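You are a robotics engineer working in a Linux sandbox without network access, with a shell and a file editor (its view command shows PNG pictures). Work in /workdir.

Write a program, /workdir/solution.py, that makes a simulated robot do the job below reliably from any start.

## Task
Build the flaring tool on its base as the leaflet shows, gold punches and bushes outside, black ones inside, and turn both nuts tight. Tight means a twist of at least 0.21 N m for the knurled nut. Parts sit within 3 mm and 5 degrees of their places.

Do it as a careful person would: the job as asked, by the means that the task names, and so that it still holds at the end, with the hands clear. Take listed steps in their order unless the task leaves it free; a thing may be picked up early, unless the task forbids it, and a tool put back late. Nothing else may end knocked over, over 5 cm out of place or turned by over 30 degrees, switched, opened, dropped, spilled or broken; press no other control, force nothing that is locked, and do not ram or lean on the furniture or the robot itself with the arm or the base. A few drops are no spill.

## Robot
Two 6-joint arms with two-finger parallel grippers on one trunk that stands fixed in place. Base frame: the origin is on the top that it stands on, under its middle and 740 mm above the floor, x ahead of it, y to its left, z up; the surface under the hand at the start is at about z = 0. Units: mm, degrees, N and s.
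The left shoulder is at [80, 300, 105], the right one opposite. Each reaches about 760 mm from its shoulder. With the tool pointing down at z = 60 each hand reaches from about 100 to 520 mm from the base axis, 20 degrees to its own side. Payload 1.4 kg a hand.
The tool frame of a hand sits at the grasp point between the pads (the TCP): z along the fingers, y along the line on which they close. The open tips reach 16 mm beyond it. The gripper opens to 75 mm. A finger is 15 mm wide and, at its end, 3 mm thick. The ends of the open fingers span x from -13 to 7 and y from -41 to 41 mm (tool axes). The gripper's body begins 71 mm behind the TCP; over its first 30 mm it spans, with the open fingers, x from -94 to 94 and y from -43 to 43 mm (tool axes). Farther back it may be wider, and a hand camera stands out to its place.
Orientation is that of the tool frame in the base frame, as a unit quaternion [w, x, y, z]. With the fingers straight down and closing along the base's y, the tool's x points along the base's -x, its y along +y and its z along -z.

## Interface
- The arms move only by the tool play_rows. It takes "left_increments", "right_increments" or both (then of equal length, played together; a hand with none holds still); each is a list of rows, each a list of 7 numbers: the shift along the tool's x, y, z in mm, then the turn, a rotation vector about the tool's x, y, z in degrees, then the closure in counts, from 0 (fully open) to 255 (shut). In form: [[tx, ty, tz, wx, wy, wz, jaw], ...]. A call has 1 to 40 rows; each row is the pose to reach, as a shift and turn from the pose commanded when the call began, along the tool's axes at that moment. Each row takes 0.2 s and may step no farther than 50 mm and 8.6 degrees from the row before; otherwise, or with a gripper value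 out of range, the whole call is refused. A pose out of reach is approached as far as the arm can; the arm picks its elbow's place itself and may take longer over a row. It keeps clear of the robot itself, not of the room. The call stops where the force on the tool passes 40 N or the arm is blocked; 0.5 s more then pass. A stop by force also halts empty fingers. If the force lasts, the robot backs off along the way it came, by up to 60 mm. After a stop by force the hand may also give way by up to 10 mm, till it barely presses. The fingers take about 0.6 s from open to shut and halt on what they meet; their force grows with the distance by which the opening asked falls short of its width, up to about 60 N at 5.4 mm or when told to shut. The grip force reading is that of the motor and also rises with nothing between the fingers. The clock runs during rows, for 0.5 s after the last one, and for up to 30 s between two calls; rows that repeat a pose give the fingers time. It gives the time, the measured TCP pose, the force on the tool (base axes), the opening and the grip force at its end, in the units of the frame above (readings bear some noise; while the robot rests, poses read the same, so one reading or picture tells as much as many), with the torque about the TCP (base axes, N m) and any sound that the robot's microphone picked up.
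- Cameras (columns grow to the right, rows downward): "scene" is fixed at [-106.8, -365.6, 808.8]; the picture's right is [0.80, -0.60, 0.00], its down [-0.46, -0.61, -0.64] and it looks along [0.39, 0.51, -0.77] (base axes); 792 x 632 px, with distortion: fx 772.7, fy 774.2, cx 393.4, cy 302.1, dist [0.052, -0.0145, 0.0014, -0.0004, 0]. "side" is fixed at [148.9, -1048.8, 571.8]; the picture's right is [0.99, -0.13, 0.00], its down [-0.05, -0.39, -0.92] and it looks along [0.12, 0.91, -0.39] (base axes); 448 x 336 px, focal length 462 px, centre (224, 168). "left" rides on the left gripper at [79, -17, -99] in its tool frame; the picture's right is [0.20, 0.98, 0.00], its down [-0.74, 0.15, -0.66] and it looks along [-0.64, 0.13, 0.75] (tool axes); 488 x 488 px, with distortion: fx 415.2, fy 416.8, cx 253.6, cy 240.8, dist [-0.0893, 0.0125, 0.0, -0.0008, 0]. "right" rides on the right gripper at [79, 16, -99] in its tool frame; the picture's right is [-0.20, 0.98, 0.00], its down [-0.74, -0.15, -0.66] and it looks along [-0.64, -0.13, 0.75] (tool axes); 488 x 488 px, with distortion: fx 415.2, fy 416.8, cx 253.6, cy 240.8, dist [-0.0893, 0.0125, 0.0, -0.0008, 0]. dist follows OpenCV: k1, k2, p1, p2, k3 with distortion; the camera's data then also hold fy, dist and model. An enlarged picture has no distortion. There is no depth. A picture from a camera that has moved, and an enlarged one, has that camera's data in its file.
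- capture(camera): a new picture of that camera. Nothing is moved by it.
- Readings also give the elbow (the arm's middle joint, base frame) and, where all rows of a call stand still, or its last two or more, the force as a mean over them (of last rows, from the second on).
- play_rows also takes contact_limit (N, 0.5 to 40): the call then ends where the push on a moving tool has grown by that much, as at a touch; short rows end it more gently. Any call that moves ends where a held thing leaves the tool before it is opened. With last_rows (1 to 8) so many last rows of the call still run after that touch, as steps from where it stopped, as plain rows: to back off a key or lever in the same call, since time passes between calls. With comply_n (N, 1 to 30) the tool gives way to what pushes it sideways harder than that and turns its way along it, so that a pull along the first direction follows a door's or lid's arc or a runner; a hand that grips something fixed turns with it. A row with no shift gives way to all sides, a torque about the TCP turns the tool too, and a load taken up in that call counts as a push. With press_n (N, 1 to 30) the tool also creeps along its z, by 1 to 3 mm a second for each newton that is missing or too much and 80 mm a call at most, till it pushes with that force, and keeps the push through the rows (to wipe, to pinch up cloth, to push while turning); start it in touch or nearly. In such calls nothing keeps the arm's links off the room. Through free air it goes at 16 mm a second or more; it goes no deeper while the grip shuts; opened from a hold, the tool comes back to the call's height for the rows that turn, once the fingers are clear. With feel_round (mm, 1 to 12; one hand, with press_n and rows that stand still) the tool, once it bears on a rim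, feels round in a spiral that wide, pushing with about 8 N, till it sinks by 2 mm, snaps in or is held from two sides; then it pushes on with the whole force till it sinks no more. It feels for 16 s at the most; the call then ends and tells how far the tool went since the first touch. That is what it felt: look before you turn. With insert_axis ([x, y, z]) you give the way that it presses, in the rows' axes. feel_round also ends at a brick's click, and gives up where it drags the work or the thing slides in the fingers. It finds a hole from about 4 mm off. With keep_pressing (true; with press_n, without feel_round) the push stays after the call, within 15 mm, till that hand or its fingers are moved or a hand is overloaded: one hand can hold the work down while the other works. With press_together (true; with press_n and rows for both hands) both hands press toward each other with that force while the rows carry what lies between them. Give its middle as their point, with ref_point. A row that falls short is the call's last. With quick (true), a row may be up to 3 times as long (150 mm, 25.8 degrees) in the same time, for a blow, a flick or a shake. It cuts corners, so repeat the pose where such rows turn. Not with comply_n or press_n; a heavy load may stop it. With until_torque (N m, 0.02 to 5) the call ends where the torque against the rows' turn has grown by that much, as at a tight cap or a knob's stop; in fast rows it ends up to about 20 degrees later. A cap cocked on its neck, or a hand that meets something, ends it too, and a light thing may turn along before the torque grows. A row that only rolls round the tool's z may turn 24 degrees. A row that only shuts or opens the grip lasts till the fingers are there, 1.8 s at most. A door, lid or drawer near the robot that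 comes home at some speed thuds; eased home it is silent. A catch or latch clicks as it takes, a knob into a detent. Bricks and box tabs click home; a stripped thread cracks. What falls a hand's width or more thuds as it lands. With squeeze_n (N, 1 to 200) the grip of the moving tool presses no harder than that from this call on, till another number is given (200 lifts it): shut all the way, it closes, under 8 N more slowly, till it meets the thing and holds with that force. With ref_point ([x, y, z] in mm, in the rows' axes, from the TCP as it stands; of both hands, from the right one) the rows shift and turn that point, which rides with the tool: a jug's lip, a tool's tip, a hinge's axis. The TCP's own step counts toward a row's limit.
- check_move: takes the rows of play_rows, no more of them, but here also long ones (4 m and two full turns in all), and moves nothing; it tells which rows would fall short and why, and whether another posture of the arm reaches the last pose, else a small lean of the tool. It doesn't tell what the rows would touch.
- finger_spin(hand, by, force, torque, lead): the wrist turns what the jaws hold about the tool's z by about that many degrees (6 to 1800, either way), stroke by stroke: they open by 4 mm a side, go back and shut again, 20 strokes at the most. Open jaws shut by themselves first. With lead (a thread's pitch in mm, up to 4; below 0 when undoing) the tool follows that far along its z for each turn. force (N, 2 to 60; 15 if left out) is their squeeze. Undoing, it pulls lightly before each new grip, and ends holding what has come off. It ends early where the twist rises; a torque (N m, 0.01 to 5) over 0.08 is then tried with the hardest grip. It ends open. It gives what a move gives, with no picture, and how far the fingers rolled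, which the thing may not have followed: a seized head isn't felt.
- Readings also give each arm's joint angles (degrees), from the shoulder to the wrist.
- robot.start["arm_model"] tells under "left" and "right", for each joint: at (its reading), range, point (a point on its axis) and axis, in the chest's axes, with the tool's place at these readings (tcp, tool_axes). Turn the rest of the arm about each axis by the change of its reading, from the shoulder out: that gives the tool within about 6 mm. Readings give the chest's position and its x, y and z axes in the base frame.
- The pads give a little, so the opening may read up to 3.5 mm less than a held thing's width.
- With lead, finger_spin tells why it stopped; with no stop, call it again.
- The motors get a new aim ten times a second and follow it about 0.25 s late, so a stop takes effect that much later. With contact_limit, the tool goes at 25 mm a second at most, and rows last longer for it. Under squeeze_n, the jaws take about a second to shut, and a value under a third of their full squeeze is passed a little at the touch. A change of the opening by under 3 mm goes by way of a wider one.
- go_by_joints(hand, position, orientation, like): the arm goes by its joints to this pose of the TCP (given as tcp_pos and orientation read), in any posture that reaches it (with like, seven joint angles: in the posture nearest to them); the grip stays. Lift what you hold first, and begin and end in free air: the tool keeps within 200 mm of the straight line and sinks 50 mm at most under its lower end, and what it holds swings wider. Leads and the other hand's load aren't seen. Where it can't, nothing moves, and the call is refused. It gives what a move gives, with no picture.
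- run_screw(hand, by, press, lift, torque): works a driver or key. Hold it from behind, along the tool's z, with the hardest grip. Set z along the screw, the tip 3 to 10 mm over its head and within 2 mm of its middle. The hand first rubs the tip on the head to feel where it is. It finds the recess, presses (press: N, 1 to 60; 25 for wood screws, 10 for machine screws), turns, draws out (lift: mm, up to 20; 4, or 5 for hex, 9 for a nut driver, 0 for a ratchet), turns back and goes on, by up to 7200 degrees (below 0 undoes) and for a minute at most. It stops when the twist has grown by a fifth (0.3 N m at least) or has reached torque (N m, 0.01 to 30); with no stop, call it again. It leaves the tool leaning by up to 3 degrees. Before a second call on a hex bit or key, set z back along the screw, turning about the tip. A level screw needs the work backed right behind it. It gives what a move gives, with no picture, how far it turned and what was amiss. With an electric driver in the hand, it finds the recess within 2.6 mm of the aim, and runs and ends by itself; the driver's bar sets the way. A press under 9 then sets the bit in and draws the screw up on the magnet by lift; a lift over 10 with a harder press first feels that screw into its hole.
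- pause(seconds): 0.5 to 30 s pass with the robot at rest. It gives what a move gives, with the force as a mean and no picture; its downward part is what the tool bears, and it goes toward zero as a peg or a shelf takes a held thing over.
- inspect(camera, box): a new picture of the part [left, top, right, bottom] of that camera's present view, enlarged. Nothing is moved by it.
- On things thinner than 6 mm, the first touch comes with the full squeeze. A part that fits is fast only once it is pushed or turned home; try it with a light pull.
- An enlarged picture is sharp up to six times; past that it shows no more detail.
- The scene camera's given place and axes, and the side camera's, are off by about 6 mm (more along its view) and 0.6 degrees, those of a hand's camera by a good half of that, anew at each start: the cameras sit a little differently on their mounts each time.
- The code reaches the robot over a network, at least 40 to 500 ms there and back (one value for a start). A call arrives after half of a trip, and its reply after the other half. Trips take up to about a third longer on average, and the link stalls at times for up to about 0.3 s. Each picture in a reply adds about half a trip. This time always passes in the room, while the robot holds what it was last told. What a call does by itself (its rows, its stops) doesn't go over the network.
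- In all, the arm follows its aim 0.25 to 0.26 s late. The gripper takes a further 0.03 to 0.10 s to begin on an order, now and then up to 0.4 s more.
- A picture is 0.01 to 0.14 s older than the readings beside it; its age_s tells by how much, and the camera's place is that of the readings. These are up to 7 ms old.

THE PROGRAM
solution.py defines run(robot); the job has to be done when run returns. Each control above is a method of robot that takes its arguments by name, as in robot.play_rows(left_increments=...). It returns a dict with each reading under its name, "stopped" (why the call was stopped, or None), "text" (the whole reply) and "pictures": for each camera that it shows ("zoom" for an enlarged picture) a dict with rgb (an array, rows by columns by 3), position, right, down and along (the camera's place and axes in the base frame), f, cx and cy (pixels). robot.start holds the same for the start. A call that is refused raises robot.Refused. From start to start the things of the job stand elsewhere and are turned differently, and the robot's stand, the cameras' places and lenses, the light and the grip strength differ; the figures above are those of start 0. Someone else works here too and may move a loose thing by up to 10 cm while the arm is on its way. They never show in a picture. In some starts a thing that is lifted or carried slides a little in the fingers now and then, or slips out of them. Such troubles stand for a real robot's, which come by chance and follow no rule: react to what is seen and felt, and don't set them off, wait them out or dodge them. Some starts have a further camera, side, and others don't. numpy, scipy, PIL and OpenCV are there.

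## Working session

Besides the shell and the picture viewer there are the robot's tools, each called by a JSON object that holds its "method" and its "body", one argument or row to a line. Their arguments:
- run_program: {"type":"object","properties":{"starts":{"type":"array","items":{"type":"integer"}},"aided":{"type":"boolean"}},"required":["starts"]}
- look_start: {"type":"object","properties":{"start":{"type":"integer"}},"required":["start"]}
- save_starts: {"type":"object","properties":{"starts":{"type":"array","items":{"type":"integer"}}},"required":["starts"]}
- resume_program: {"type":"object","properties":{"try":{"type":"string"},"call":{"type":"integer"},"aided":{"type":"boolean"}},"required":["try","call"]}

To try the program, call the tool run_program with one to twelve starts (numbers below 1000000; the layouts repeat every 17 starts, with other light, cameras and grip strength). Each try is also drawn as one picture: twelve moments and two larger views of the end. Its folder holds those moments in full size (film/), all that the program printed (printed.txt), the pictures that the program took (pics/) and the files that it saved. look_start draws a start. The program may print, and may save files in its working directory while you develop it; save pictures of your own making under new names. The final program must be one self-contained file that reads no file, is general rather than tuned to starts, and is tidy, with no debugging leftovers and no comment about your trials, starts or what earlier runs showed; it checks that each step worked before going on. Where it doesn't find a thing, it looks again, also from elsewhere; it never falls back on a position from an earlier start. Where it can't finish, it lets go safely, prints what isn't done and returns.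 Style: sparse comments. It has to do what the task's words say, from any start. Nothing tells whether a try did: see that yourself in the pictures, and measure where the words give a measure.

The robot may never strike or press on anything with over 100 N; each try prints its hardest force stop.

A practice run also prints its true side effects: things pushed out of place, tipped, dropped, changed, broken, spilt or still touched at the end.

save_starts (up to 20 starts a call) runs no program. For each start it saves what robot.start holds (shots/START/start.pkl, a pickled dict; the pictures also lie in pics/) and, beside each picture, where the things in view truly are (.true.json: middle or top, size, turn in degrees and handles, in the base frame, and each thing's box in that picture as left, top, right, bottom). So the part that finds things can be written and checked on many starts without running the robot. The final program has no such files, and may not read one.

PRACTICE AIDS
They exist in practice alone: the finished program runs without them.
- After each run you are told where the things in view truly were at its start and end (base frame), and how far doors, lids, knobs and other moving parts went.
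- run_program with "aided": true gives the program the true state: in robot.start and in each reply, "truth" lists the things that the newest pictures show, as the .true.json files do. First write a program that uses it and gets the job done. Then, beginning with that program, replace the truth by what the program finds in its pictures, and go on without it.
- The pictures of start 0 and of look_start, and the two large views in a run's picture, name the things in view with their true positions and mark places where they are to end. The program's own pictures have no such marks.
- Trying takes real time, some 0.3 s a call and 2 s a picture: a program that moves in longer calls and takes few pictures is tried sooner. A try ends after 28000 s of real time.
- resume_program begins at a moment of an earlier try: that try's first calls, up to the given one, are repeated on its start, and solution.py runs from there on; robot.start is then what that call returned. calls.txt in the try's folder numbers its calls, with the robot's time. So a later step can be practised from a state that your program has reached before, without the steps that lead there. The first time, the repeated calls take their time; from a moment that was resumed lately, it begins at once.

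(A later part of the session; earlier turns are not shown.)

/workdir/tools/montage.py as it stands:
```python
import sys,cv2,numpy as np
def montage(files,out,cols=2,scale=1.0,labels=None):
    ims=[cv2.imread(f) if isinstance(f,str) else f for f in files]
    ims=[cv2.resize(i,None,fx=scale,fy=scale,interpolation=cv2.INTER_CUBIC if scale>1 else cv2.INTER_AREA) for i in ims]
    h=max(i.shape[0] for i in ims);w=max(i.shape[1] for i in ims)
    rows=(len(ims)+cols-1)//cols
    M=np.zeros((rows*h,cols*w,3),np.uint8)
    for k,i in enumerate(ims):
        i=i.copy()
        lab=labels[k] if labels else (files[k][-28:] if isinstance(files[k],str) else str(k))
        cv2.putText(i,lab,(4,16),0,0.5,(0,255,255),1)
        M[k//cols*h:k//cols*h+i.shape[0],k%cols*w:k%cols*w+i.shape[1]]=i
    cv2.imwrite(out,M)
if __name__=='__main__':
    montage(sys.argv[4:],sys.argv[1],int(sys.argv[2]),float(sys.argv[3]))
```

View /workdir/viz/m.png

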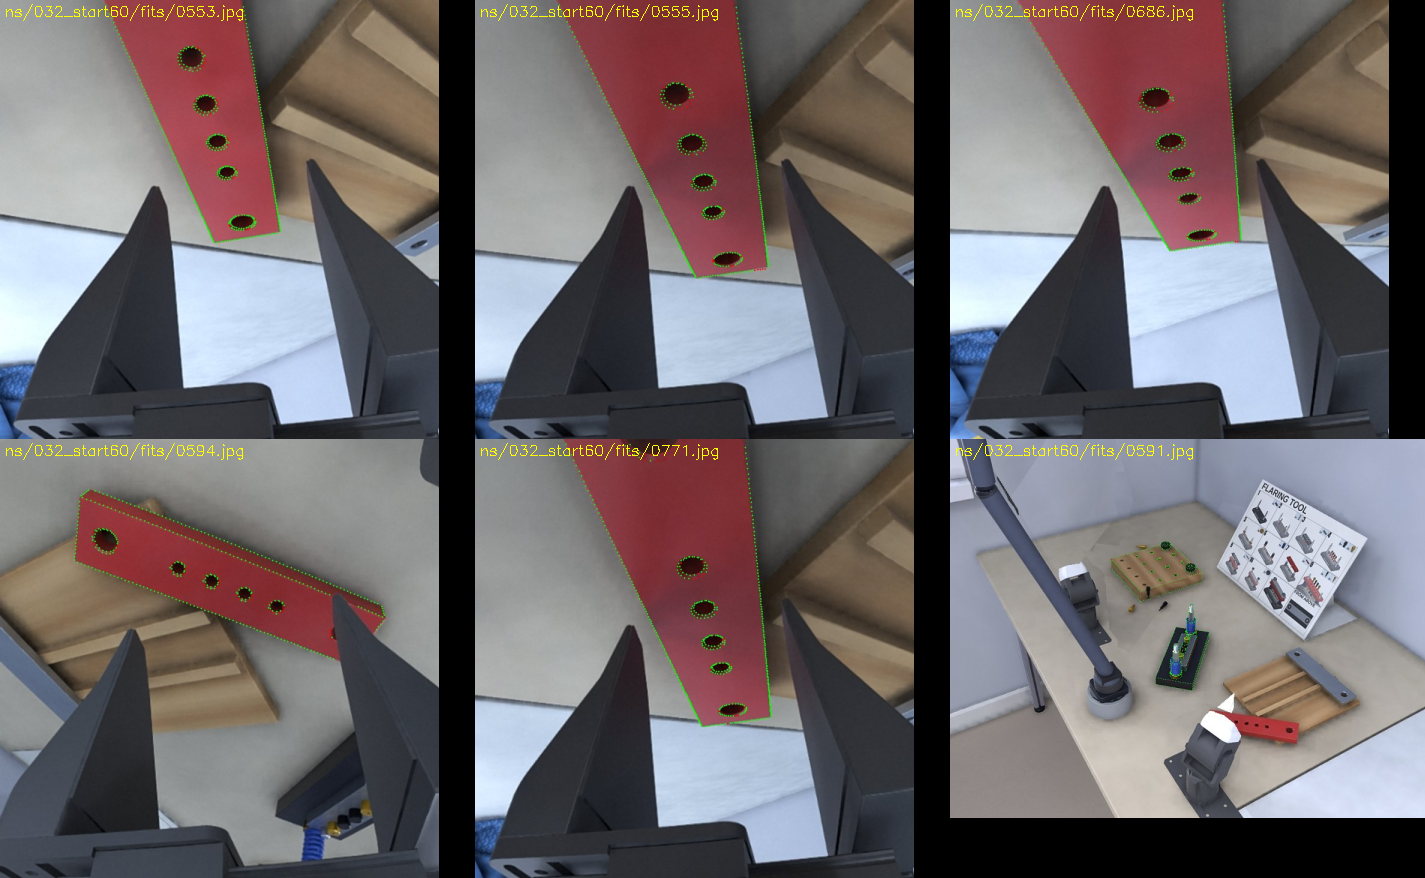

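```bash
cd /workdir; F='slab|pin |missing|checkpoint|colour'; echo 59; grep -B8 -A22 "SETBACK" runs/032_start59/log.txt | grep -vE "$F" | cut -c1-190 | head -30; echo 61; awk '/== backing plate/{p=1} /== nut/{p=0} p' runs/032_start61/log.txt | grep -vE "pin |missing|checkpoint|colour" | cut -c1-170 | head -60
```

```text
59
1261 1003    fit#607 backing plate sup 0.89 sc 0.55 n 233 [0.6 2.2 0.7 0.1 0.  0.4] [0.1 0.7 0.6]
1263 1005    fit#609 backing plate sup 0.92 sc 0.55 n 309 [ 0.4  0.4 -0.5 -0.  -0.  -0.1] [0.1 0.6 0.5]
1266 1009   at [-0.1  0.2  0.3 -0.2 -0.2 -0.1]
1269 1011   grip 43.7
1275 1013    fit#615 backing plate sup 0.86 sc 0.56 n 200 [-0.5  0.   0.4 -0.1 -0.1 -0.1] [0.9 0.1 0.3]
1275 1013   place 4.562781183623827 0.0 [ 73.8   0.3 112.9  66.7  14.6 -88.8]
1280 1017    STOP play_rows 616 stopped in row 13 (right hand): the held thing left the tool; the commanded pose is now the measured one
1280 1017    TEXT 616 right joints allow a turn about the tool's z of: [220.0, -30.0] | heard: thud | stopped in row 13 (right hand): the held thing left the tool; the commanded pose is now 
1280 1017 SETBACK the right arm was stopped: stopped in row 13 (right hand): the held thing left the tool; the commanded pose is now the measured one
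1310 1029    fit#621 base          sup 0.88 sc 0.49 n 480 [ 1.1  2.6  0.  -0.   0.  -0.3] [0.5 0.8 1. ]
1310 1029    fit#621 board         sup 0.90 sc 0.49 n 295 [ 0.1 -0.2  0.2  0.  -0.   0. ] [0.5 1.1 1. ]
1316 1040    fit#637 base          sup 0.81 sc 0.41 n 1171 [ 0.6  3.9  0.7 -0.1  0.1 -0.3] [0.2 0.2 0.3]
1316 1040    fit#637 backing plate sup 0.62 sc 0.32 n 221 [ -0.   -0.1 -18.2   0.3  -0.1   0. ] [0.3 0.3 0.3]
1321 1045    fit#639 base          sup 0.78 sc 0.42 n 856 [0.7 2.5 1.1 0.1 0.  0.1] [0.2 0.1 0.3]
1322 1045    fit#639 backing plate sup 0.88 sc 0.43 n 337 [  0.    0.3 -17.7   0.1   0.1  -0. ] [0.2 0.2 0.5]
1329 1052    fit#641 base          sup 0.88 sc 0.47 n 928 [-1.6  3.4  0.6  0.1  0.2 -0.2] [0.2 0.3 0.3]
1329 1052    fit#641 backing plate sup 0.83 sc 0.50 n 292 [ -0.   -0.1 -18.   -0.1   0.1  -0. ] [0.2 0.3 0.4]
1334 1052    fit#621 backing plate sup 0.94 sc 0.46 n 132 [ 3.  -2.9 -0.1  2.   1.3 -0.6] [4.1 2.4 8.4]
1342 1061    fit#643 backing plate sup 0.87 sc 0.50 n 244 [ -0.8   6.3 -10.4   1.5  -0.6   0.4] [0.4 0.5 0.8]
1347 1066    fit#645 backing plate sup 0.94 sc 0.42 n 266 [ 0.4 -0.1 -1.2  1.1 -0.8  0. ] [0.7 0.4 0.9]
1350 1068    fit#647 backing plate sup 0.94 sc 0.43 n 266 [ 0.9 -0.3 -0.9  0.4 -0.2  0.1] [1.1 0.6 1.2]
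1357 1075    fit#649 backing plate sup 0.78 sc 0.47 n 307 [-1.4 -1.3  0.8 -0.5  0.1 -0.1] [0.3 0.2 0.6]
1357 1075 == backing plate right [ 405.5 -138.4    4.1] seat 2 [-15.  -0.  13.  -0.  -0.  -0.]
1365 1083    fit#651 backing plate sup 0.93 sc 0.53 n 235 [-0.8  2.6 -0.1  0.   0.1  0.2] [0.5 0.7 0.6]
1367 1085    fit#653 backing plate sup 0.97 sc 0.53 n 323 [-0.4  1.  -0.5 -0.   0.1  0. ] [0.3 0.4 0.4]
1370 1089   at [-0.4 -0.3  0.3 -0.   0.1  0. ]
1373 1091   grip 43.7
1377 1094    fit#659 backing plate sup 0.83 sc 0.43 n 338 [ 2.  -0.1  0.3 -0.1 -0.3 -0. ] [0.3 0.1 0.3]
61
1191  974 == backing plate right [ 567.6 -242.2   27.2] seat 5 [ 0.   0.   7.  10.  10.  -0.9]
1193  976    fit#617 backing plate sup 0.96 sc 0.68 n 291 [-0.3 -1.7 -0.2 -0.1 -0.  -0.1] [0.1 0.7 0.4]
1194  978    fit#619 backing plate sup 0.97 sc 0.65 n 287 [ 0.3 -0.5  0.7 -0.1  0.  -0. ] [0.1 0.8 0.3]
1201  985   at [ 0.5  0.2 -0.6  0.   0.1 -0.3]
1203  987   grip 44.1
1207  989    fit#628 backing plate sup 0.92 sc 0.56 n 420 [-0.3  0.   1.1  0.1 -0.2  0.3] [0.8 0.1 0.3]
1207  989   place 3.2092554681466505 0.0 [61.  25.6 77.4 63.1 -2.1 39. ]
1215  995    fit#630 backing plate sup 0.91 sc 0.55 n 281 [-0.1 -0.   0.3  0.1 -0.1  0. ] [0.9 0.1 0.3]
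1217  995    fit#631 base          sup 1.00 sc 0.82 n 53 [-0.8  2.   0.1  0.   0.  -0. ] [2.8 1.2 1. ]
1219  997    fit#633 base          sup 0.00 sc 0.00 n 0 [0. 0. 0. 0. 0. 0.] [3. 3. 1.]
1219  997 SETBACK the base is not where it was
1225 1001    fit#637 backing plate sup 0.93 sc 0.56 n 282 [-0.2  0.   0.   0.   0.1  0. ] [0.8 0.1 0.3]
1232 1006    fit#639 backing plate sup 0.96 sc 0.55 n 283 [-0.1 -0.  -0.  -0.   0.1 -0.1] [0.9 0.1 0.3]
1294 1049    fit#673 base          sup 0.90 sc 0.48 n 563 [ 0.8  1.8 -0.1  0.   0.  -0.2] [0.4 0.9 1. ]
1294 1049    fit#673 board         sup 0.90 sc 0.48 n 346 [-0.  -0.1  0.2  0.  -0.  -0. ] [0.6 1.2 1. ]
1299 1053    fit#675 backing plate sup 0.61 sc 0.39 n 222 [-1.5 -1.4 -8.1  0.8 -1.7  0.6] [0.6 0.5 2.1]
1299 1053 SETBACK the backing plate is not where it was
1352 1091    fit#705 base          sup 0.90 sc 0.49 n 563 [ 0.8  1.8 -0.1  0.   0.  -0.2] [0.4 0.9 1. ]
1352 1091    fit#705 board         sup 0.90 sc 0.48 n 346 [-0.  -0.1  0.2  0.  -0.  -0. ] [0.6 1.2 1. ]
1357 1096    fit#707 base          sup 0.83 sc 0.44 n 1172 [ 0.2 -1.2  0.  -0.2 -0.1  0.1] [0.1 0.2 0.2]
1357 1096    fit#707 backing plate sup 0.76 sc 0.42 n 220 [ -0.1   0.1 -18.2  -0.3  -0.1   0. ] [0.2 0.3 0.3]
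1361 1101    fit#709 base          sup 0.91 sc 0.53 n 851 [ 1.1  0.4  0.8 -0.4 -0.2 -0.1] [0.3 0.2 0.3]
1362 1101    fit#709 backing plate sup 0.89 sc 0.51 n 311 [  0.1  -0.  -18.1  -0.1  -0.   -0. ] [0.2 0.2 0.4]
1366 1105    fit#711 base          sup 0.86 sc 0.49 n 773 [-1.9  0.4  1.  -0.1  0.1 -0.1] [0.2 0.1 0.3]
1367 1105    fit#711 backing plate sup 0.90 sc 0.55 n 313 [  0.3  -0.2 -17.    0.3  -0.2  -0.1] [0.2 0.1 0.6]
1368 1105    fit#705 backing plate sup 0.96 sc 0.53 n 154 [ 2.1  2.2 -0.  -2.5  1.   0.3] [4.5 3.6 8.2]
1368 1105       slab backing plate [256.5 -83.4  16. ] 0.96 0.91 1.0
1376 1115    fit#714 backing plate sup 0.93 sc 0.55 n 258 [  1.1   6.8 -12.    3.1   0.9  -0.1] [0.5 0.3 0.6]
1383 1122    fit#716 backing plate sup 0.87 sc 0.50 n 322 [-0.5  0.6 -0.2 -0.  -0.   0. ] [0.4 0.4 0.5]
1385 1124    fit#718 backing plate sup 0.90 sc 0.52 n 323 [ 0.2  0.4  0.2 -0.2  0.2  0.1] [0.6 0.5 0.5]
1390 1128    fit#720 backing plate sup 0.90 sc 0.53 n 328 [-0.4 -2.3  0.4 -0.3 -0.2 -0.2] [0.3 0.3 0.5]
1390 1128 == backing plate left [257.  -77.8   4.3] seat 3 [-0.  0. 13.  0. -5. -0.]
1400 1141    fit#723 backing plate sup 0.94 sc 0.47 n 224 [ 2.2  0.7  0.5  0.1 -0.2  0.1] [0.7 0.5 0.7]
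1402 1143    fit#725 backing plate sup 0.95 sc 0.50 n 301 [ 0.7  0.6 -0.4  0.  -0.1 -0. ] [0.6 0.4 0.5]
1407 1150   at [ 0.8  0.2 -1.1 -0.1  0.3 -0.1]
1411 1152   grip 43.8
1414 1154    fit#734 backing plate sup 0.94 sc 0.48 n 299 [ 0.4 -0.1  0.7  0.  -0.7  0.5] [0.8 0.1 0.3]
1414 1154   place 5.1043047743439125 0.0 [-65.    0.4 108.6  71.1  -5.4  91.7]
1427 1163    fit#736 backing plate sup 0.87 sc 0.55 n 288 [ 1.2 -0.2  1.4  0.3 -0.5 -0.3] [0.8 0.1 0.4]
1428 1163    fit#737 base          sup 1.00 sc 0.69 n 56 [ 0.1 -0.2 -0.  -0.   0.  -0.1] [2.8 1.2 1. ]
1432 1165    fit#739 base          sup 1.00 sc 0.71 n 56 [ 0.2 -0.4 -0.  -0.   0.  -0.2] [2.8 1.2 1. ]
1451 1169   at gate 23 (0, 0) -0.2 [-1.9 -0.5] [ 0.  -0.4 -0.  -0.3 -1.4  0.2]
1453 1171   push 13 12.5 [-1.  -0.6] [0.4, -2.7, -3.3]
1457 1173    fit#747 base          sup 0.97 sc 0.55 n 81 [-0.   0.1 -0.1 -0.1 -0.  -0.1] [1.1 0.5 0.9]
1461 1176   at gate 5 (0, 0) 0.3 [-0.4  0.3] [-0.  -0.2 -0.3  0.  -1.5 -0.1]
1464 1177   push -1.5 1.0 [0. 1.] [-1.2, -4.0, 5.4]
1468 1178   push -1.5 1.0 [0.  1.1] [-0.7, -3.0, 5.3]
1477 1183    fit#756 base          sup 0.87 sc 0.57 n 245 [-0.4  0.3  0.4 -0.3 -0.1 -0. ] [0.7 0.3 0.6]
1477 1183    fit#756 backing plate sup 0.93 sc 0.64 n 278 [ 0.1 -0.   0.5  0.2 -0.4 -0.1] [0.3 0.1 0.4]
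```

```bash
cd /workdir; F='slab|pin |missing|checkpoint|colour'; echo 64; awk '/== drag/{p=1} /== die plate/{p=0} p' runs/032_start64/log.txt | grep -vE "$F" | cut -c1-150 | awk '/at gate|push/{n++; if(n>14 && n<75) next} {print}' | head -120
```

```text
64
 285  213 == drag right [-328.1   35.7] [ 518.6 -135.3    0.     0.     0.    93.8] [ 257.7 -128.8    0.     0.     0.    39.3] [ 275.7 -175.4    0.  
 289  218    fit#89 base          sup 0.87 sc 0.54 n 233 [-0.2  0.2  0.4 -0.2  0.   0.3] [0.8 0.2 0.7]
 296  226   grip 13.8
 309  237   dragged [20.9 10.2  6.3] [9.6, 1.7, -6.6]
 318  246    fit#98 base          sup 0.83 sc 0.43 n 470 [-12.4  26.4  -0.3   0.    0.    7.3] [0.2 0.1 0.2]
 325  255    fit#100 base          sup 0.85 sc 0.48 n 475 [ 0.2  0.2 -0.1 -0.  -0.   0.2] [0.1 0.2 0.2]
 325  255    now [ 299.6 -148.4    0.     0.     0.    13.5]
 330  259    fit#102 punch plate   sup 0.85 sc 0.50 n 429 [-0.4 -1.   2.7 -0.3 -0.   0. ] [0.2 0.3 0.4]
 336  266    fit#104 punch plate   sup 0.73 sc 0.42 n 392 [-0.3 -0.8 -0.3  0.4  0.  -0.1] [0.2 0.2 0.6]
 342  266 == punch plate right [179.4 -26.1   9.4] [ 355. -275.    0.] 2 [-0.  -0.  10.5 -0.  -0.  -0. ]
 349  276    fit#106 punch plate   sup 0.87 sc 0.48 n 449 [ 0.6  0.7 -0.1  0.1  0.1  0.3] [0.3 0.1 0.5]
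 351  278    fit#108 punch plate   sup 0.86 sc 0.46 n 457 [ 0.5 -0.1 -0.1  0.1  0.1 -0.1] [0.2 0.1 0.3]
 354  282   at [-0.1  0.2 -0.4  0.   0.1 -0.1]
 357  285   grip 43.7
 361  288    fit#114 punch plate   sup 0.86 sc 0.46 n 455 [-0.6 -0.  -0.2 -0.1  0.1 -0.3] [0.2 0.1 0.3]
 370  294    fit#116 punch plate   sup 0.85 sc 0.50 n 455 [-0.1 -0.   0.  -0.1  0.   0. ] [0.2 0.1 0.2]
 380  304 == drag right [-149.1  225.1] [ 299.6 -148.4    0.     0.     0.    13.5] [199.4  20.8   0.    0.    0.   68.9] [250.   18.4   0.    0.    0
 384  308    fit#123 base          sup 0.94 sc 0.59 n 242 [ 1.5 -0.6  0.5 -0.   0.2 -0.2] [0.6 0.7 0.5]
 390  316   grip 13.8
 400  325   dragged [  8.2 -20.8   0.8] [4.0, -14.8, 5.2]
 408  332    fit#131 base          sup 0.36 sc 0.18 n 613 [-30.8 -11.1   0.    0.   -0.  -13.8] [0.1 0.2 0.3]
 408  332 SETBACK the base is not where it was drawn to
 443  344    fit#136 base          sup 0.31 sc 0.13 n 254 [ 3.5 -1.3 -0.   0.   0.   0.1] [1.1 1.  1. ]
 443  344    fit#136 base          sup 0.87 sc 0.52 n 241 [-31.7  -7.6   0.   -0.    0.  -13.8] [0.5 0.5 1. ]
 450  363    fit#156 base          sup 0.60 sc 0.32 n 506 [-0.4  1.6  0.1  0.  -0.   0.3] [0.1 0.2 0.3]
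 456  371    fit#158 base          sup 0.53 sc 0.27 n 528 [-0.2 -0.3  0.1  0.   0.  -0.1] [0.2 0.1 0.2]
 456  371    fit#136 board         sup 0.96 sc 0.53 n 602 [-0.  -0.3  0.3  0.   0.   0. ] [0.3 0.3 0.9]
 457  371 == dowel left [409.8  63.4  20. ] seat 3 [-0.  0. 11. -0. 15. -0.]
 467  385    fit#161 dowel         sup 0.90 sc 0.48 n 145 [-1.  -2.3 -0.2  0.1 -0.2  0. ] [0.1 0.6 0.6]
 469  388    fit#163 dowel         sup 0.95 sc 0.55 n 156 [-0.7 -0.2 -0.4  0.1 -0.1  0. ] [0.1 0.6 0.5]
 474  396   at [ 0.2 -0.   1.   0.   0.1 -0. ]
 476  398   grip 8.3
 480  400    fit#172 dowel         sup 0.96 sc 0.61 n 170 [-0.9  0.1 -0.5 -0.2 -0.1  0. ] [0.3 0.1 0.5]
 480  400   place 2.211200139246194 0.0 [-65.2  25.4  90.2  51.2   7.3  26.6]
 488  406    fit#174 dowel         sup 0.92 sc 0.53 n 171 [ 0.1 -0.1 -0.2  0.2 -0.  -0. ] [0.3 0.1 0.5]
 489  406    fit#175 base          sup 0.91 sc 0.68 n 309 [-0.7 -4.1 -0.5 -0.   0.   0.1] [0.3 0.4 0.3]
 494  410    fit#178 base          sup 0.93 sc 0.69 n 304 [-1.1 -4.3 -1.  -0.   0.1 -0. ] [0.2 0.4 0.3]
 498  414   at gate 16 (0, 0) 1.9 [-0.7  4.1] [-0.2  0.3  0.3 -1.4  0.3 -0.1]
 499  415    STOP play_rows 182 stopped in row 4 (left hand): the force on the tool changed by as much as was asked; the commanded pose now lies on th
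 499  415   push 6 17.1 [-0.8  6.9] [-1.4, 5.1, -1.7]
 501  417    STOP play_rows 183 stopped in row 3 (left hand): the force on the tool changed by as much as was asked; the commanded pose now lies on th
 501  417   push 6 17.0 [-1.   7.4] [-0.8, 4.2, -0.4]
 504  419    STOP play_rows 184 stopped in row 3 (left hand): the force on the tool changed by as much as was asked; the commanded pose now lies on th
 504  419   push 6 17.0 [-1.2  7.4] [-0.2, 2.0, 1.6]
 510  424   at gate 16 (1.3, 0) 0.7 [-1.2  6.4] [-0.1  0.2  0.  -1.5  1.2 -0. ]
 512  426   push 6 14.4 [-1.9  6.5] [1.4, 4.8, 23.9]
 520  430   at gate 16 (-1.3, 0) 1.0 [-1.2  3.3] [-0.1  0.1 -0.1 -1.5  1.5  0.3]
 523  433    STOP play_rows 194 stopped in row 4 (left hand): the force on the tool changed by as much as was asked; the commanded pose now lies on th
 523  433   push 6 16.7 [-0.9  4.5] [0.6, 1.3, 2.7]
 526  435    STOP play_rows 195 stopped in row 4 (left hand): the force on the tool changed by as much as was asked; the commanded pose now lies on th
 526  435   push 6 16.7 [-1.3  6.2] [-2.7, 6.2, 1.8]
 529  437    STOP play_rows 196 stopped in row 4 (left hand): the force on the tool changed by as much as was asked; the commanded pose now lies on th
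 529  437   push 6 16.9 [-0.9  5.4] [0.4, 2.1, 2.1]
 535  442   at gate 16 (0, 1.2) 1.7 [-2.2  4. ] [-0.1 -0.2  0.4 -1.5  1.1  0.1]
 538  443   push 6 14.8 [-2.5  4.1] [1.0, 6.3, 20.4]
 544  448   at gate 16 (0, -1.2) 2.9 [-0.3  2.6] [-0.3  0.1  0.5 -1.5  1.3 -0.4]
 547  451    STOP play_rows 206 stopped in row 5 (left hand): the force on the tool changed by as much as was asked; the commanded pose now lies on th
 547  451   push 6 16.4 [0.5 5.3] [-1.4, 6.2, 3.4]
 550  453    STOP play_rows 207 stopped in row 4 (left hand): the force on the tool changed by as much as was asked; the commanded pose now lies on th
 553  455    STOP play_rows 208 stopped in row 3 (left hand): the force on the tool changed by as much as was asked; the commanded pose now lies on th
 560  461    STOP play_rows 213 stopped in row 4 (left hand): the force on the tool changed by as much as was asked; the commanded pose now lies on th
 562  463    STOP play_rows 214 stopped in row 3 (left hand): the force on the tool changed by as much as was asked; the commanded pose now lies on th
 564  465    STOP play_rows 215 stopped in row 4 (left hand): the force on the tool changed by as much as was asked; the commanded pose now lies on th
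 570  472    STOP play_rows 220 stopped in row 4 (left hand): the force on the tool changed by as much as was asked; the commanded pose now lies on th
 572  474    STOP play_rows 221 stopped in row 4 (left hand): the force on the tool changed by as much as was asked; the commanded pose now lies on th
 574  476    STOP play_rows 222 stopped in row 4 (left hand): the force on the tool changed by as much as was asked; the commanded pose now lies on th
 575  478   place 2.0960365754149013 0.0 [-65.3  25.4  90.2  51.1   7.2  26.6]
 578  480    fit#225 dowel         sup 0.94 sc 0.56 n 171 [ 0.2 -0.  -0.3  0.   0.3 -0. ] [0.3 0.1 0.5]
 580  480    fit#226 base          sup 0.89 sc 0.65 n 334 [-0.6 -4.  -0.5 -0.1  0.1  0.1] [0.2 0.4 0.3]
 584  484    fit#229 base          sup 0.91 sc 0.67 n 305 [-1.4 -4.4 -1.2 -0.   0.1 -0. ] [0.3 0.4 0.3]
 590  490    STOP play_rows 233 stopped in row 4 (left hand): the force on the tool changed by as much as was asked; the commanded pose now lies on th
 592  491    STOP play_rows 234 stopped in row 3 (left hand): the force on the tool changed by as much as was asked; the commanded pose now lies on th
 595  493    STOP play_rows 235 stopped in row 3 (left hand): the force on the tool changed by as much as was asked; the commanded pose now lies on th
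 621  512    STOP play_rows 250 stopped in row 4 (left hand): the force on the tool changed by as much as was asked; the commanded pose now lies on th
 624  514    STOP play_rows 251 stopped in row 4 (left hand): the force on the tool changed by as much as was asked; the commanded pose now lies on th
 626  517    STOP play_rows 252 stopped in row 4 (left hand): the force on the tool changed by as much as was asked; the commanded pose now lies on th
 636  523    STOP play_rows 257 stopped in row 4 (left hand): the force on the tool changed by as much as was asked; the commanded pose now lies on th
 639  526    STOP play_rows 258 stopped in row 4 (left hand): the force on the tool changed by as much as was asked; the commanded pose now lies on th
 642  528    STOP play_rows 259 stopped in row 4 (left hand): the force on the tool changed by as much as was asked; the commanded pose now lies on th
 660  541    STOP play_rows 269 stopped in row 4 (left hand): the force on the tool changed by as much as was asked; the commanded pose now lies on th
 663  543    STOP play_rows 270 stopped in row 4 (left hand): the force on the tool changed by as much as was asked; the commanded pose now lies on th
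 667  545    STOP play_rows 271 stopped in row 4 (left hand): the force on the tool changed by as much as was asked; the commanded pose now lies on th
 668  546   place 2.09294473044534 0.0 [-65.2  25.2  90.5  50.7   7.3  26.6]
 672  548    fit#274 dowel         sup 0.94 sc 0.54 n 174 [ 0.1 -0.  -0.2  0.1  0.2 -0. ] [0.3 0.1 0.5]
 673  548    fit#275 base          sup 0.91 sc 0.66 n 335 [-0.5 -4.1 -0.3 -0.1  0.1  0.1] [0.2 0.4 0.3]
 678  552    fit#278 base          sup 0.91 sc 0.68 n 304 [-1.2 -4.5 -1.  -0.1  0.1 -0. ] [0.3 0.4 0.3]
 686  558    STOP play_rows 282 stopped in row 4 (left hand): the force on the tool changed by as much as was asked; the commanded pose now lies on th
 689  560    STOP play_rows 283 stopped in row 4 (left hand): the force on the tool changed by as much as was asked; the commanded pose now lies on th
 693  562    STOP play_rows 284 stopped in row 4 (left hand): the force on the tool changed by as much as was asked; the commanded pose now lies on th
 702  569    STOP play_rows 289 stopped in row 4 (left hand): the force on the tool changed by as much as was asked; the commanded pose now lies on th
 705  571    STOP play_rows 290 stopped in row 4 (left hand): the force on the tool changed by as much as was asked; the commanded pose now lies on th
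 708  573    STOP play_rows 291 stopped in row 3 (left hand): the force on the tool changed by as much as was asked; the commanded pose now lies on th
 717  580    STOP play_rows 296 stopped in row 4 (left hand): the force on the tool changed by as much as was asked; the commanded pose now lies on th
 722  582    STOP play_rows 297 stopped in row 4 (left hand): the force on the tool changed by as much as was asked; the commanded pose now lies on th
 724  584    STOP play_rows 298 stopped in row 4 (left hand): the force on the tool changed by as much as was asked; the commanded pose now lies on th
 731  590    STOP play_rows 303 stopped in row 4 (left hand): the force on the tool changed by as much as was asked; the commanded pose now lies on th
 735  592    STOP play_rows 304 stopped in row 4 (left hand): the force on the tool changed by as much as was asked; the commanded pose now lies on th
 738  594    STOP play_rows 305 stopped in row 4 (left hand): the force on the tool changed by as much as was asked; the commanded pose now lies on th
 746  601    STOP play_rows 310 stopped in row 4 (left hand): the force on the tool changed by as much as was asked; the commanded pose now lies on th
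 749  603    STOP play_rows 311 stopped in row 4 (left hand): the force on the tool changed by as much as was asked; the commanded pose now lies on th
 751  605    STOP play_rows 312 stopped in row 4 (left hand): the force on the tool changed by as much as was asked; the commanded pose now lies on th
 759  612    STOP play_rows 317 stopped in row 4 (left hand): the force on the tool changed by as much as was asked; the commanded pose now lies on th
 762  615    STOP play_rows 318 stopped in row 4 (left hand): the force on the tool changed by as much as was asked; the commanded pose now lies on th
 765  617    STOP play_rows 319 stopped in row 4 (left hand): the force on the tool changed by as much as was asked; the commanded pose now lies on th
 773  624    STOP play_rows 324 stopped in row 4 (left hand): the force on the tool changed by as much as was asked; the commanded pose now lies on th
 775  626    STOP play_rows 325 stopped in row 4 (left hand): the force on the tool changed by as much as was asked; the commanded pose now lies on th
 778  628    STOP play_rows 326 stopped in row 4 (left hand): the force on the tool changed by as much as was asked; the commanded pose now lies on th
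 780  630   place 2.120229092725379 0.0 [-65.2  25.   90.9  50.3   7.3  26.6]
 783  632    fit#329 dowel         sup 0.93 sc 0.54 n 174 [ 0.1 -0.  -0.2 -0.   0.3  0. ] [0.3 0.1 0.5]
 784  632    fit#330 base          sup 0.92 sc 0.66 n 325 [-0.3 -3.9 -0.6 -0.   0.1  0.1] [0.2 0.4 0.3]
 787  635    fit#333 base          sup 0.89 sc 0.66 n 312 [-0.6 -4.1 -1.2 -0.   0.1  0.1] [0.3 0.4 0.3]
 791  640   at gate 16 (0, 0) 1.3 [-1.4  3.9] [ 0.  -0.1  0.3 -1.5  0.4  0.1]
 793  642    STOP play_rows 337 stopped in row 4 (left hand): the force on the tool changed by as much as was asked; the commanded pose now lies on th
 793  642   push 6 17.2 [-1.9  6.1] [-2.3, 4.3, 1.8]
 795  644    STOP play_rows 338 stopped in row 4 (left hand): the force on the tool changed by as much as was asked; the commanded pose now lies on th
 795  644   push 6 17.1 [-2.   6.9] [-1.3, 5.1, 1.3]
 798  646    STOP play_rows 339 stopped in row 4 (left hand): the force on the tool changed by as much as was asked; the commanded pose now lies on th
 798  646   push 6 17.1 [-2.1  6.5] [-0.8, 3.0, 1.8]
 802  650   at gate 16 (1.3, 0) 1.7 [-1.3  5.3] [-0.1  0.1  0.2 -1.5  0.8 -0. ]
 804  652    STOP play_rows 344 stopped in row 4 (left hand): the force on the tool changed by as much as was asked; the commanded pose now lies on th
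```

```bash
cd /workdir; r=runs/032_start64; python3 tools/montage.py viz/m.png 3 0.62 $r/fits/0131.jpg $r/fits/0156.jpg $r/fits/0158.jpg $r/fits/0175.jpg $r/fits/0178.jpg $r/fits/0136.jpg; awk '/dowel does not go in/{p=1} /== die plate/{p=0} p' $r/log.txt | grep -vE "slab|pin |missing|checkpoint|colour" | cut -c1-150 | head -34
```

```text
 865  708 SETBACK the dowel does not go in
 869  711    fit#383 dowel         sup 0.96 sc 0.70 n 174 [ 0.1  0.  -0.1 -0.   0.3  0. ] [0.3 0.1 0.5]
 875  718    fit#385 dowel         sup 0.93 sc 0.47 n 174 [-0.   0.   0.1 -0.   0.   0. ] [0.3 0.1 0.5]
 884  728    fit#391 dowel         sup 0.96 sc 0.49 n 184 [ 0.8  0.1  0.   0.3 -0.  -0. ] [0.4 0.2 0.6]
 912  740    fit#395 base          sup 0.85 sc 0.51 n 241 [ 0.5 -1.4  0.  -0.   0.  -0.1] [0.5 0.5 1. ]
 913  740    fit#395 board         sup 0.96 sc 0.53 n 602 [-0.  -0.3  0.3  0.   0.   0. ] [0.3 0.3 0.9]
 913  740 == dowel left [405.8 398.6  20. ] seat 2 [ 0.  0.  3.  0. -5. -0.]
 918  758    fit#413 dowel         sup 0.96 sc 0.50 n 209 [-0.7 -0.6 -0.2  0.1  0.   0. ] [0.2 0.2 0.6]
 920  760    fit#415 dowel         sup 0.96 sc 0.57 n 273 [-0.1  0.2 -0.3 -0.1 -0.  -0. ] [0.2 0.2 0.5]
 921  763   at [-0.4  0.2 -0.  -0.2 -0.2  0. ]
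 923  766   grip 8.6
 927  768    fit#420 dowel         sup 0.91 sc 0.52 n 202 [-0.8 -0.   0.3  0.   0.1  0. ] [0.3 0.1 0.5]
 927  768   place 2.283377527473212 0.0 [-57.3  27.3  90.9  61.    5.2 -99.6]
 933  774    fit#422 dowel         sup 0.96 sc 0.58 n 163 [ 0.   0.1 -0.  -0.1  0.  -0. ] [0.3 0.1 0.5]
 934  774    fit#423 base          sup 0.91 sc 0.59 n 579 [-0.2 -2.8 -0.3 -0.3  0.2  0. ] [0.1 0.1 0.2]
 937  778    fit#426 base          sup 0.90 sc 0.57 n 551 [-1.3 -3.5 -0.5 -0.3  0.2 -0.2] [0.1 0.1 0.2]
 940  782   at gate 16 (0, 0) 2.0 [-0.3 -1. ] [-0.1  0.2 -0.7  0.4  0.1 -0.3]
 942  783   push 6 7.7 [-0.5  0.3] [-0.3, 0.8, 1.4]
 944  785   push -1.5 -0.0 [-0.2  0.3] [1.0, 0.4, 3.7]
 948  789    fit#435 base          sup 0.90 sc 0.60 n 489 [ 0.6  0.6  0.1 -0.4  0.2  0. ] [0.1 0.1 0.2]
 948  789    fit#435 dowel         sup 0.94 sc 0.65 n 67 [-0.  0.  0. -0.  0. -0.] [0.2 0.3 0.8]
 948  789 == dowel left [525.5 304.5  20. ] seat 6 [ -0.   0.   3.   0. -10.   0.]
 952  795    fit#437 dowel         sup 0.83 sc 0.40 n 209 [-0.6 -0.6 -0.1  0.  -0.2 -0. ] [0.2 0.2 0.6]
 954  798    fit#439 dowel         sup 0.88 sc 0.49 n 271 [-0.2 -0.8 -0.3  0.   0.   0. ] [0.2 0.2 0.5]
 958  806   at [-0.1 -0.7  0.7  0.   0.3  0. ]
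 960  808   grip 8.6
 963  810    fit#448 dowel         sup 0.93 sc 0.53 n 187 [-1.4  0.  -0.2  0.  -0.   0. ] [0.3 0.1 0.5]
 963  810   place 2.154906940080304 0.0 [-70.6  14.2 110.6  56.5  -9.6  82.2]
 976  823    fit#451 dowel         sup 0.96 sc 0.58 n 185 [-0.  0. -0. -0.  0. -0.] [0.3 0.1 0.5]
 978  823    fit#452 base          sup 0.93 sc 0.53 n 576 [ 2.2  1.7 -0.2 -0.2  0.1  0.3] [0.1 0.1 0.2]
 981  827    fit#455 base          sup 0.93 sc 0.52 n 555 [ 2.3  1.6 -0.5 -0.1  0.1  0.4] [0.1 0.1 0.2]
 985  831   at gate 16 (0, 0) 1.1 [0.7 0.6] [ 0.1  0.3 -0.2  0.1 -0.1  0.1]
 987  833   push 6 4.9 [-0.2 -0.5] [-3.0, 6.5, -1.1]
 988  834   push -1.5 -0.7 [-0.2 -0.3] [-1.4, -2.9, 7.2]
```

View /workdir/viz/m.png

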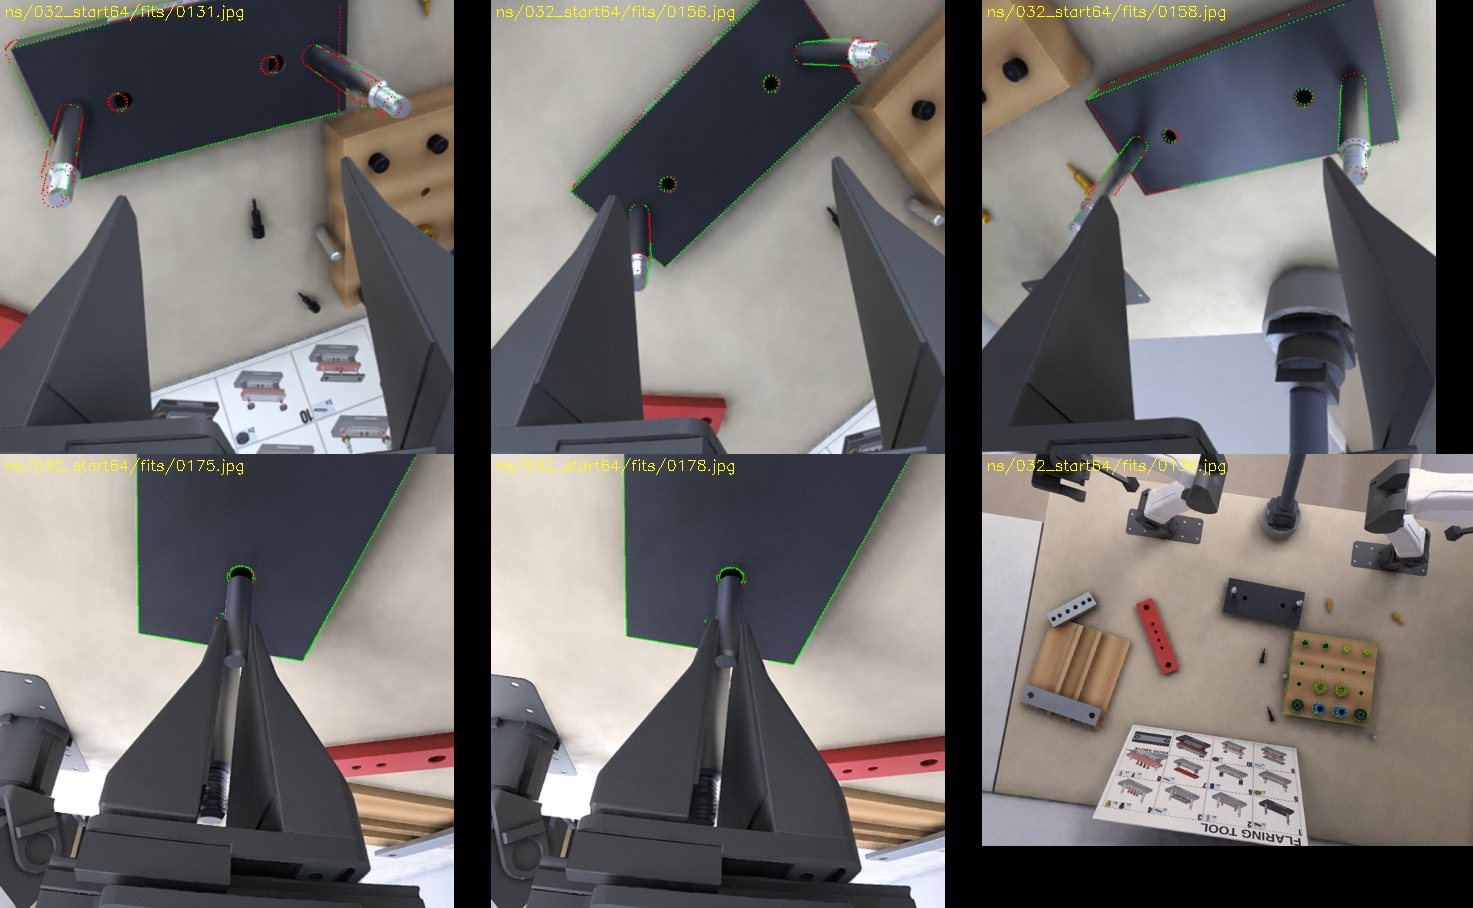

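```bash
cd /workdir; F='slab|pin |missing|checkpoint|colour'; grep -B4 -A7 "SETBACK the base is not where it was$" runs/032_start64/log.txt | cut -c1-150;  grep -B8 -A12 "SETBACK the jaws" runs/032_start66/log.txt | cut -c1-150; grep -A12 "SETBACK the die plate is not" runs/032_start66/log.txt | cut -c1-150; grep -B8 -A12 "SETBACK the die plate is not" runs/032_start60/log.txt | cut -c1-150
```

```text
2307 1713    fit#995 backing plate sup 0.72 sc 0.41 n 487 [ 2.1 -0.2 -0.7  0.1 -0.1 -0.1] [0.1 0.1 0.2]
2307 1713   place 3.011299056469739 0.0 [ 49.6   2.5 107.8  50.1 -25.4 -30.5]
2319 1722    fit#997 backing plate sup 0.71 sc 0.36 n 330 [-0.1 -0.2  0.3 -0.  -0.4  0. ] [0.2 0.1 0.2]
2323 1722    fit#998 base          sup 0.00 sc 0.00 n 0 [0. 0. 0. 0. 0. 0.] [3. 3. 1.]
2323 1722 SETBACK the base is not where it was
2344 1728    fit#1002 backing plate sup 0.69 sc 0.37 n 330 [-0. -0.  0. -0. -0.  0.] [0.2 0.1 0.2]
2354 1737    fit#1004 backing plate sup 0.73 sc 0.44 n 330 [ 0.1  0.1 -0.1 -0.   0.  -0.1] [0.2 0.1 0.2]
2397 1754    fit#1012 base          sup 0.86 sc 0.54 n 399 [-1.  -0.6  0.  -0.   0.  -0.1] [0.3 0.4 1. ]
2397 1754    fit#1012 board         sup 0.87 sc 0.46 n 361 [ 0.1 -0.4  0.3  0.   0.  -0. ] [0.4 0.4 1. ]
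2397 1754 checkpoint 1029
2405 1775    fit#1032 backing plate sup 0.34 sc 0.16 n 300 [-8.7 -0.3  1.1  1.1 -3.4  4.1] [0.4 1.2 1.3]
2405 1775 SETBACK the backing plate is not where it was
 539  451 checkpoint 230
 546  460    fit#233 die plate     sup 0.89 sc 0.55 n 350 [ 1.6  1.3  1.5 -0.9 -1.2  0.6] [0.4 0.2 0.7]
 550  464    fit#235 die plate     sup 0.86 sc 0.55 n 352 [-3.4 -0.4 -0.  -0.6  0.3 -0.4] [0.3 0.2 0.6]
 551  464 == die plate right [ 376.8 -423.4    8.4] seat 2 [-0.   0.  10.5 -0.  10.  -0. ]
 557  472    fit#237 die plate     sup 0.79 sc 0.50 n 463 [ 2.9  0.2  1.  -0.   0.3  0.2] [0.3 0.3 0.6]
 559  473    fit#239 die plate     sup 0.05 sc 0.03 n 451 [-0.6  0.4 -0.2 -0.   0.   0.1] [0.8 0.9 1. ]
 562  479   at [ 0.1  0.7  0.3  0.2 -0.1  0.1]
 563  482   grip 0.0
 564  483 SETBACK the jaws did not close on the die plate
 610  521    fit#278 base          sup 0.72 sc 0.41 n 347 [-0.1  3.3 -0.3 -0.   0.  -0.2] [0.6 0.7 1. ]
 610  521    fit#278 board         sup 0.91 sc 0.45 n 623 [-0.1 -0.1  0.1  0.  -0.   0. ] [0.5 0.9 0.9]
 610  521 checkpoint 278
 614  526    fit#281 die plate     sup 0.11 sc 0.05 n 431 [-37.9   4.9   1.7  -0.9  -0.1  -1. ] [0.7 0.6 1.8]
 614  526 SETBACK the die plate is not where it was
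 668  564    fit#310 base          sup 0.71 sc 0.41 n 347 [-0.1  3.2 -0.3 -0.   0.  -0.2] [0.6 0.7 1. ]
 668  564    fit#310 board         sup 0.92 sc 0.46 n 623 [-0.1 -0.1  0.1  0.  -0.   0. ] [0.5 0.9 0.9]
 673  569    fit#312 base          sup 0.89 sc 0.51 n 613 [ 0.2  0.1  2.  -0.6  0.1 -0.3] [0.1 0.1 0.1]
 673  569    fit#312 die plate     sup 0.14 sc 0.08 n 415 [ 0.1 -0.  20.6 -0.   0.   0.1] [0.2 0.3 0.3]
 678  574    fit#314 base          sup 0.93 sc 0.58 n 694 [-0.4  0.5  1.1 -0.7  0.3 -0.2] [0.2 0.2 0.2]
 678  574    fit#314 die plate     sup 0.14 sc 0.07 n 307 [ 0.  -0.  19.3  0.  -0.  -0.1] [0.3 0.3 0.5]
 683  578    fit#316 base          sup 0.95 sc 0.58 n 816 [-2.   2.1  2.3 -0.6  0.2  0.2] [0.1 0.1 0.2]
 614  526 SETBACK the die plate is not where it was
 668  564    fit#310 base          sup 0.71 sc 0.41 n 347 [-0.1  3.2 -0.3 -0.   0.  -0.2] [0.6 0.7 1. ]
 668  564    fit#310 board         sup 0.92 sc 0.46 n 623 [-0.1 -0.1  0.1  0.  -0.   0. ] [0.5 0.9 0.9]
 673  569    fit#312 base          sup 0.89 sc 0.51 n 613 [ 0.2  0.1  2.  -0.6  0.1 -0.3] [0.1 0.1 0.1]
 673  569    fit#312 die plate     sup 0.14 sc 0.08 n 415 [ 0.1 -0.  20.6 -0.   0.   0.1] [0.2 0.3 0.3]
 678  574    fit#314 base          sup 0.93 sc 0.58 n 694 [-0.4  0.5  1.1 -0.7  0.3 -0.2] [0.2 0.2 0.2]
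 678  574    fit#314 die plate     sup 0.14 sc 0.07 n 307 [ 0.  -0.  19.3  0.  -0.  -0.1] [0.3 0.3 0.5]
 683  578    fit#316 base          sup 0.95 sc 0.58 n 816 [-2.   2.1  2.3 -0.6  0.2  0.2] [0.1 0.1 0.2]
 683  578    fit#316 die plate     sup 0.14 sc 0.09 n 465 [-0.  0. 10. -0. -0.  0.] [0.3 0.2 0.5]
 685  578    fit#310 die plate     sup 0.10 sc 0.05 n 116 [ 2.8 12.2  4.  -0.3  0.6 -0.4] [7.8 3.1 7.6]
 685  578       slab die plate [643.2 -23.9  23. ] 0.1 0.93 0.97
 685  578    fit#310 die plate     sup 0.24 sc 0.10 n 117 [-8.   1.  -3.9 -1.9  3.  -3.3] [7.2 3.3 8.1]
 685  578       slab die plate [603.8 -40.6  15.1] 0.24 0.76 1.0
 377  329    fit#136 dowel         sup 0.60 sc 0.30 n 23 [-0.9  1.1  0.1 -0.2  0.4 -4.3] [1.6 1.5 1. ]
 377  329    fit#136 dowel         sup 0.00 sc 0.00 n 6 [0. 0. 0. 0. 0. 0.] [4. 4. 1.]
 377  329   missing [] [725, 835, 520]
 377  329 checkpoint 136
 381  333    fit#138 die plate     sup 0.69 sc 0.45 n 352 [ 0.7 -0.8  0.6  0.4  1.6 -0.1] [0.1 0.2 0.7]
 385  337    fit#140 die plate     sup 0.92 sc 0.52 n 351 [-0.9 -0.9 -0.4 -0.2 -0.7 -0. ] [0.5 0.2 0.6]
 389  337 == die plate left [244.5  68.    6.2] [380.   0.   0.] 2 [-0.   0.  10.5  0.  -0.  -0. ]
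 397  347    fit#142 die plate     sup 0.03 sc 0.01 n 425 [-0.1 -0.1  0.1  0.  -0.  -0. ] [0.5 1.  1.4]
 397  347 SETBACK the die plate is not where it was
 459  398    fit#175 base          sup 0.80 sc 0.45 n 250 [ 0.3  0.1 -0.1 -0.   0.  -0. ] [0.9 1.3 1. ]
 459  398    fit#175 board         sup 0.93 sc 0.50 n 495 [-0.   0.   0.1  0.   0.   0. ] [0.8 1.4 0.9]
 464  398    fit#175 die plate     sup 0.87 sc 0.47 n 154 [ 1.9  0.   0.4 -1.5  1.1 -0.4] [7.3 2.7 7. ]
 464  398       slab die plate [199.2  10.9  19.4] 0.87 0.73 1.0
 470  410    fit#179 die plate     sup 0.82 sc 0.48 n 334 [  5.5   9.6 -12.    1.2   1.6   0.6] [0.4 0.2 1. ]
 474  415    fit#181 die plate     sup 0.84 sc 0.58 n 352 [-0.5  1.8 -0.9 -0.1 -1.7  0. ] [0.4 0.2 0.6]
 474  415   missing [] [725, 835, 520]
 474  415 checkpoint 181
 477  417    fit#183 die plate     sup 0.87 sc 0.60 n 352 [ 0.2 -0.1 -0.   0.2 -0.4 -0.3] [0.4 0.2 0.6]
 481  422    fit#185 die plate     sup 0.82 sc 0.46 n 345 [ 0.2 -1.9  0.5 -0.1  0.3  0.1] [0.2 0.2 0.7]
 488  422 == die plate right [204.6  20.3   7. ] [ 355. -425.    0.] 2 [-0.  -0.  10.5 -0.   5.  -0. ]
 497  435    fit#188 die plate     sup 0.90 sc 0.50 n 459 [-0.5  0.8 -1.2 -0.1  0.1 -0.1] [0.1 0.2 0.4]
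```

```bash
cd /workdir; python3 tools/montage.py viz/m.png 3 0.62 runs/032_start64/fits/{0998,1004,1032}.jpg runs/032_start61/fits/{0631,0633,0675}.jpg; awk '/SETBACK the backing plate is not/{p=1} /== backing/{if(p){print;exit}} p' runs/032_start64/log.txt | cut -c1-150 | tail -12
```

```text
2450 1815    fit#1059 backing plate sup 0.84 sc 0.55 n 372 [  0.    0.1 -18.1   0.2  -0.5  -0.1] [0.2 0.1 0.3]
2456 1823    fit#1061 base          sup 0.81 sc 0.41 n 1035 [ 1.1 -1.7  1.5  0.2  0.3 -0.4] [0.2 0.2 0.3]
2456 1823    fit#1061 backing plate sup 0.76 sc 0.36 n 259 [ -0.1   0.  -18.1  -0.1  -0.   -0. ] [0.3 0.2 0.4]
2457 1823    fit#1037 backing plate sup 0.94 sc 0.54 n 135 [ 0.2  2.  -3.8  1.  -0.5 -1.1] [1.1 0.6 8.1]
2457 1823       slab backing plate [ 375.8 -170.6   12.2] 0.94 0.91 1.0
2462 1830    fit#1063 backing plate sup 0.94 sc 0.45 n 310 [-0.3 -0.3 -8.7 -0.4 -1.6  0.2] [0.4 0.7 0.7]
2467 1835    fit#1065 backing plate sup 0.83 sc 0.53 n 314 [-2.6  0.5  0.6 -0.2 -0.3 -0.1] [0.2 0.4 0.6]
2467 1835   missing [] [785, 545, 615]
2467 1835 checkpoint 1065
2469 1837    fit#1067 backing plate sup 0.80 sc 0.52 n 308 [ 0.3 -0.   0.5  0.1 -0.4  0. ] [0.3 0.6 0.7]
2473 1843    fit#1069 backing plate sup 0.96 sc 0.44 n 303 [ 2.   1.4 -0.4 -0.3  0.3  0.2] [0.4 0.4 0.7]
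2473 1843 == backing plate right [ 375.2 -169.     4.3] seat 3 [-14.8  -0.   15.6  -0.   10.   -0. ]
```

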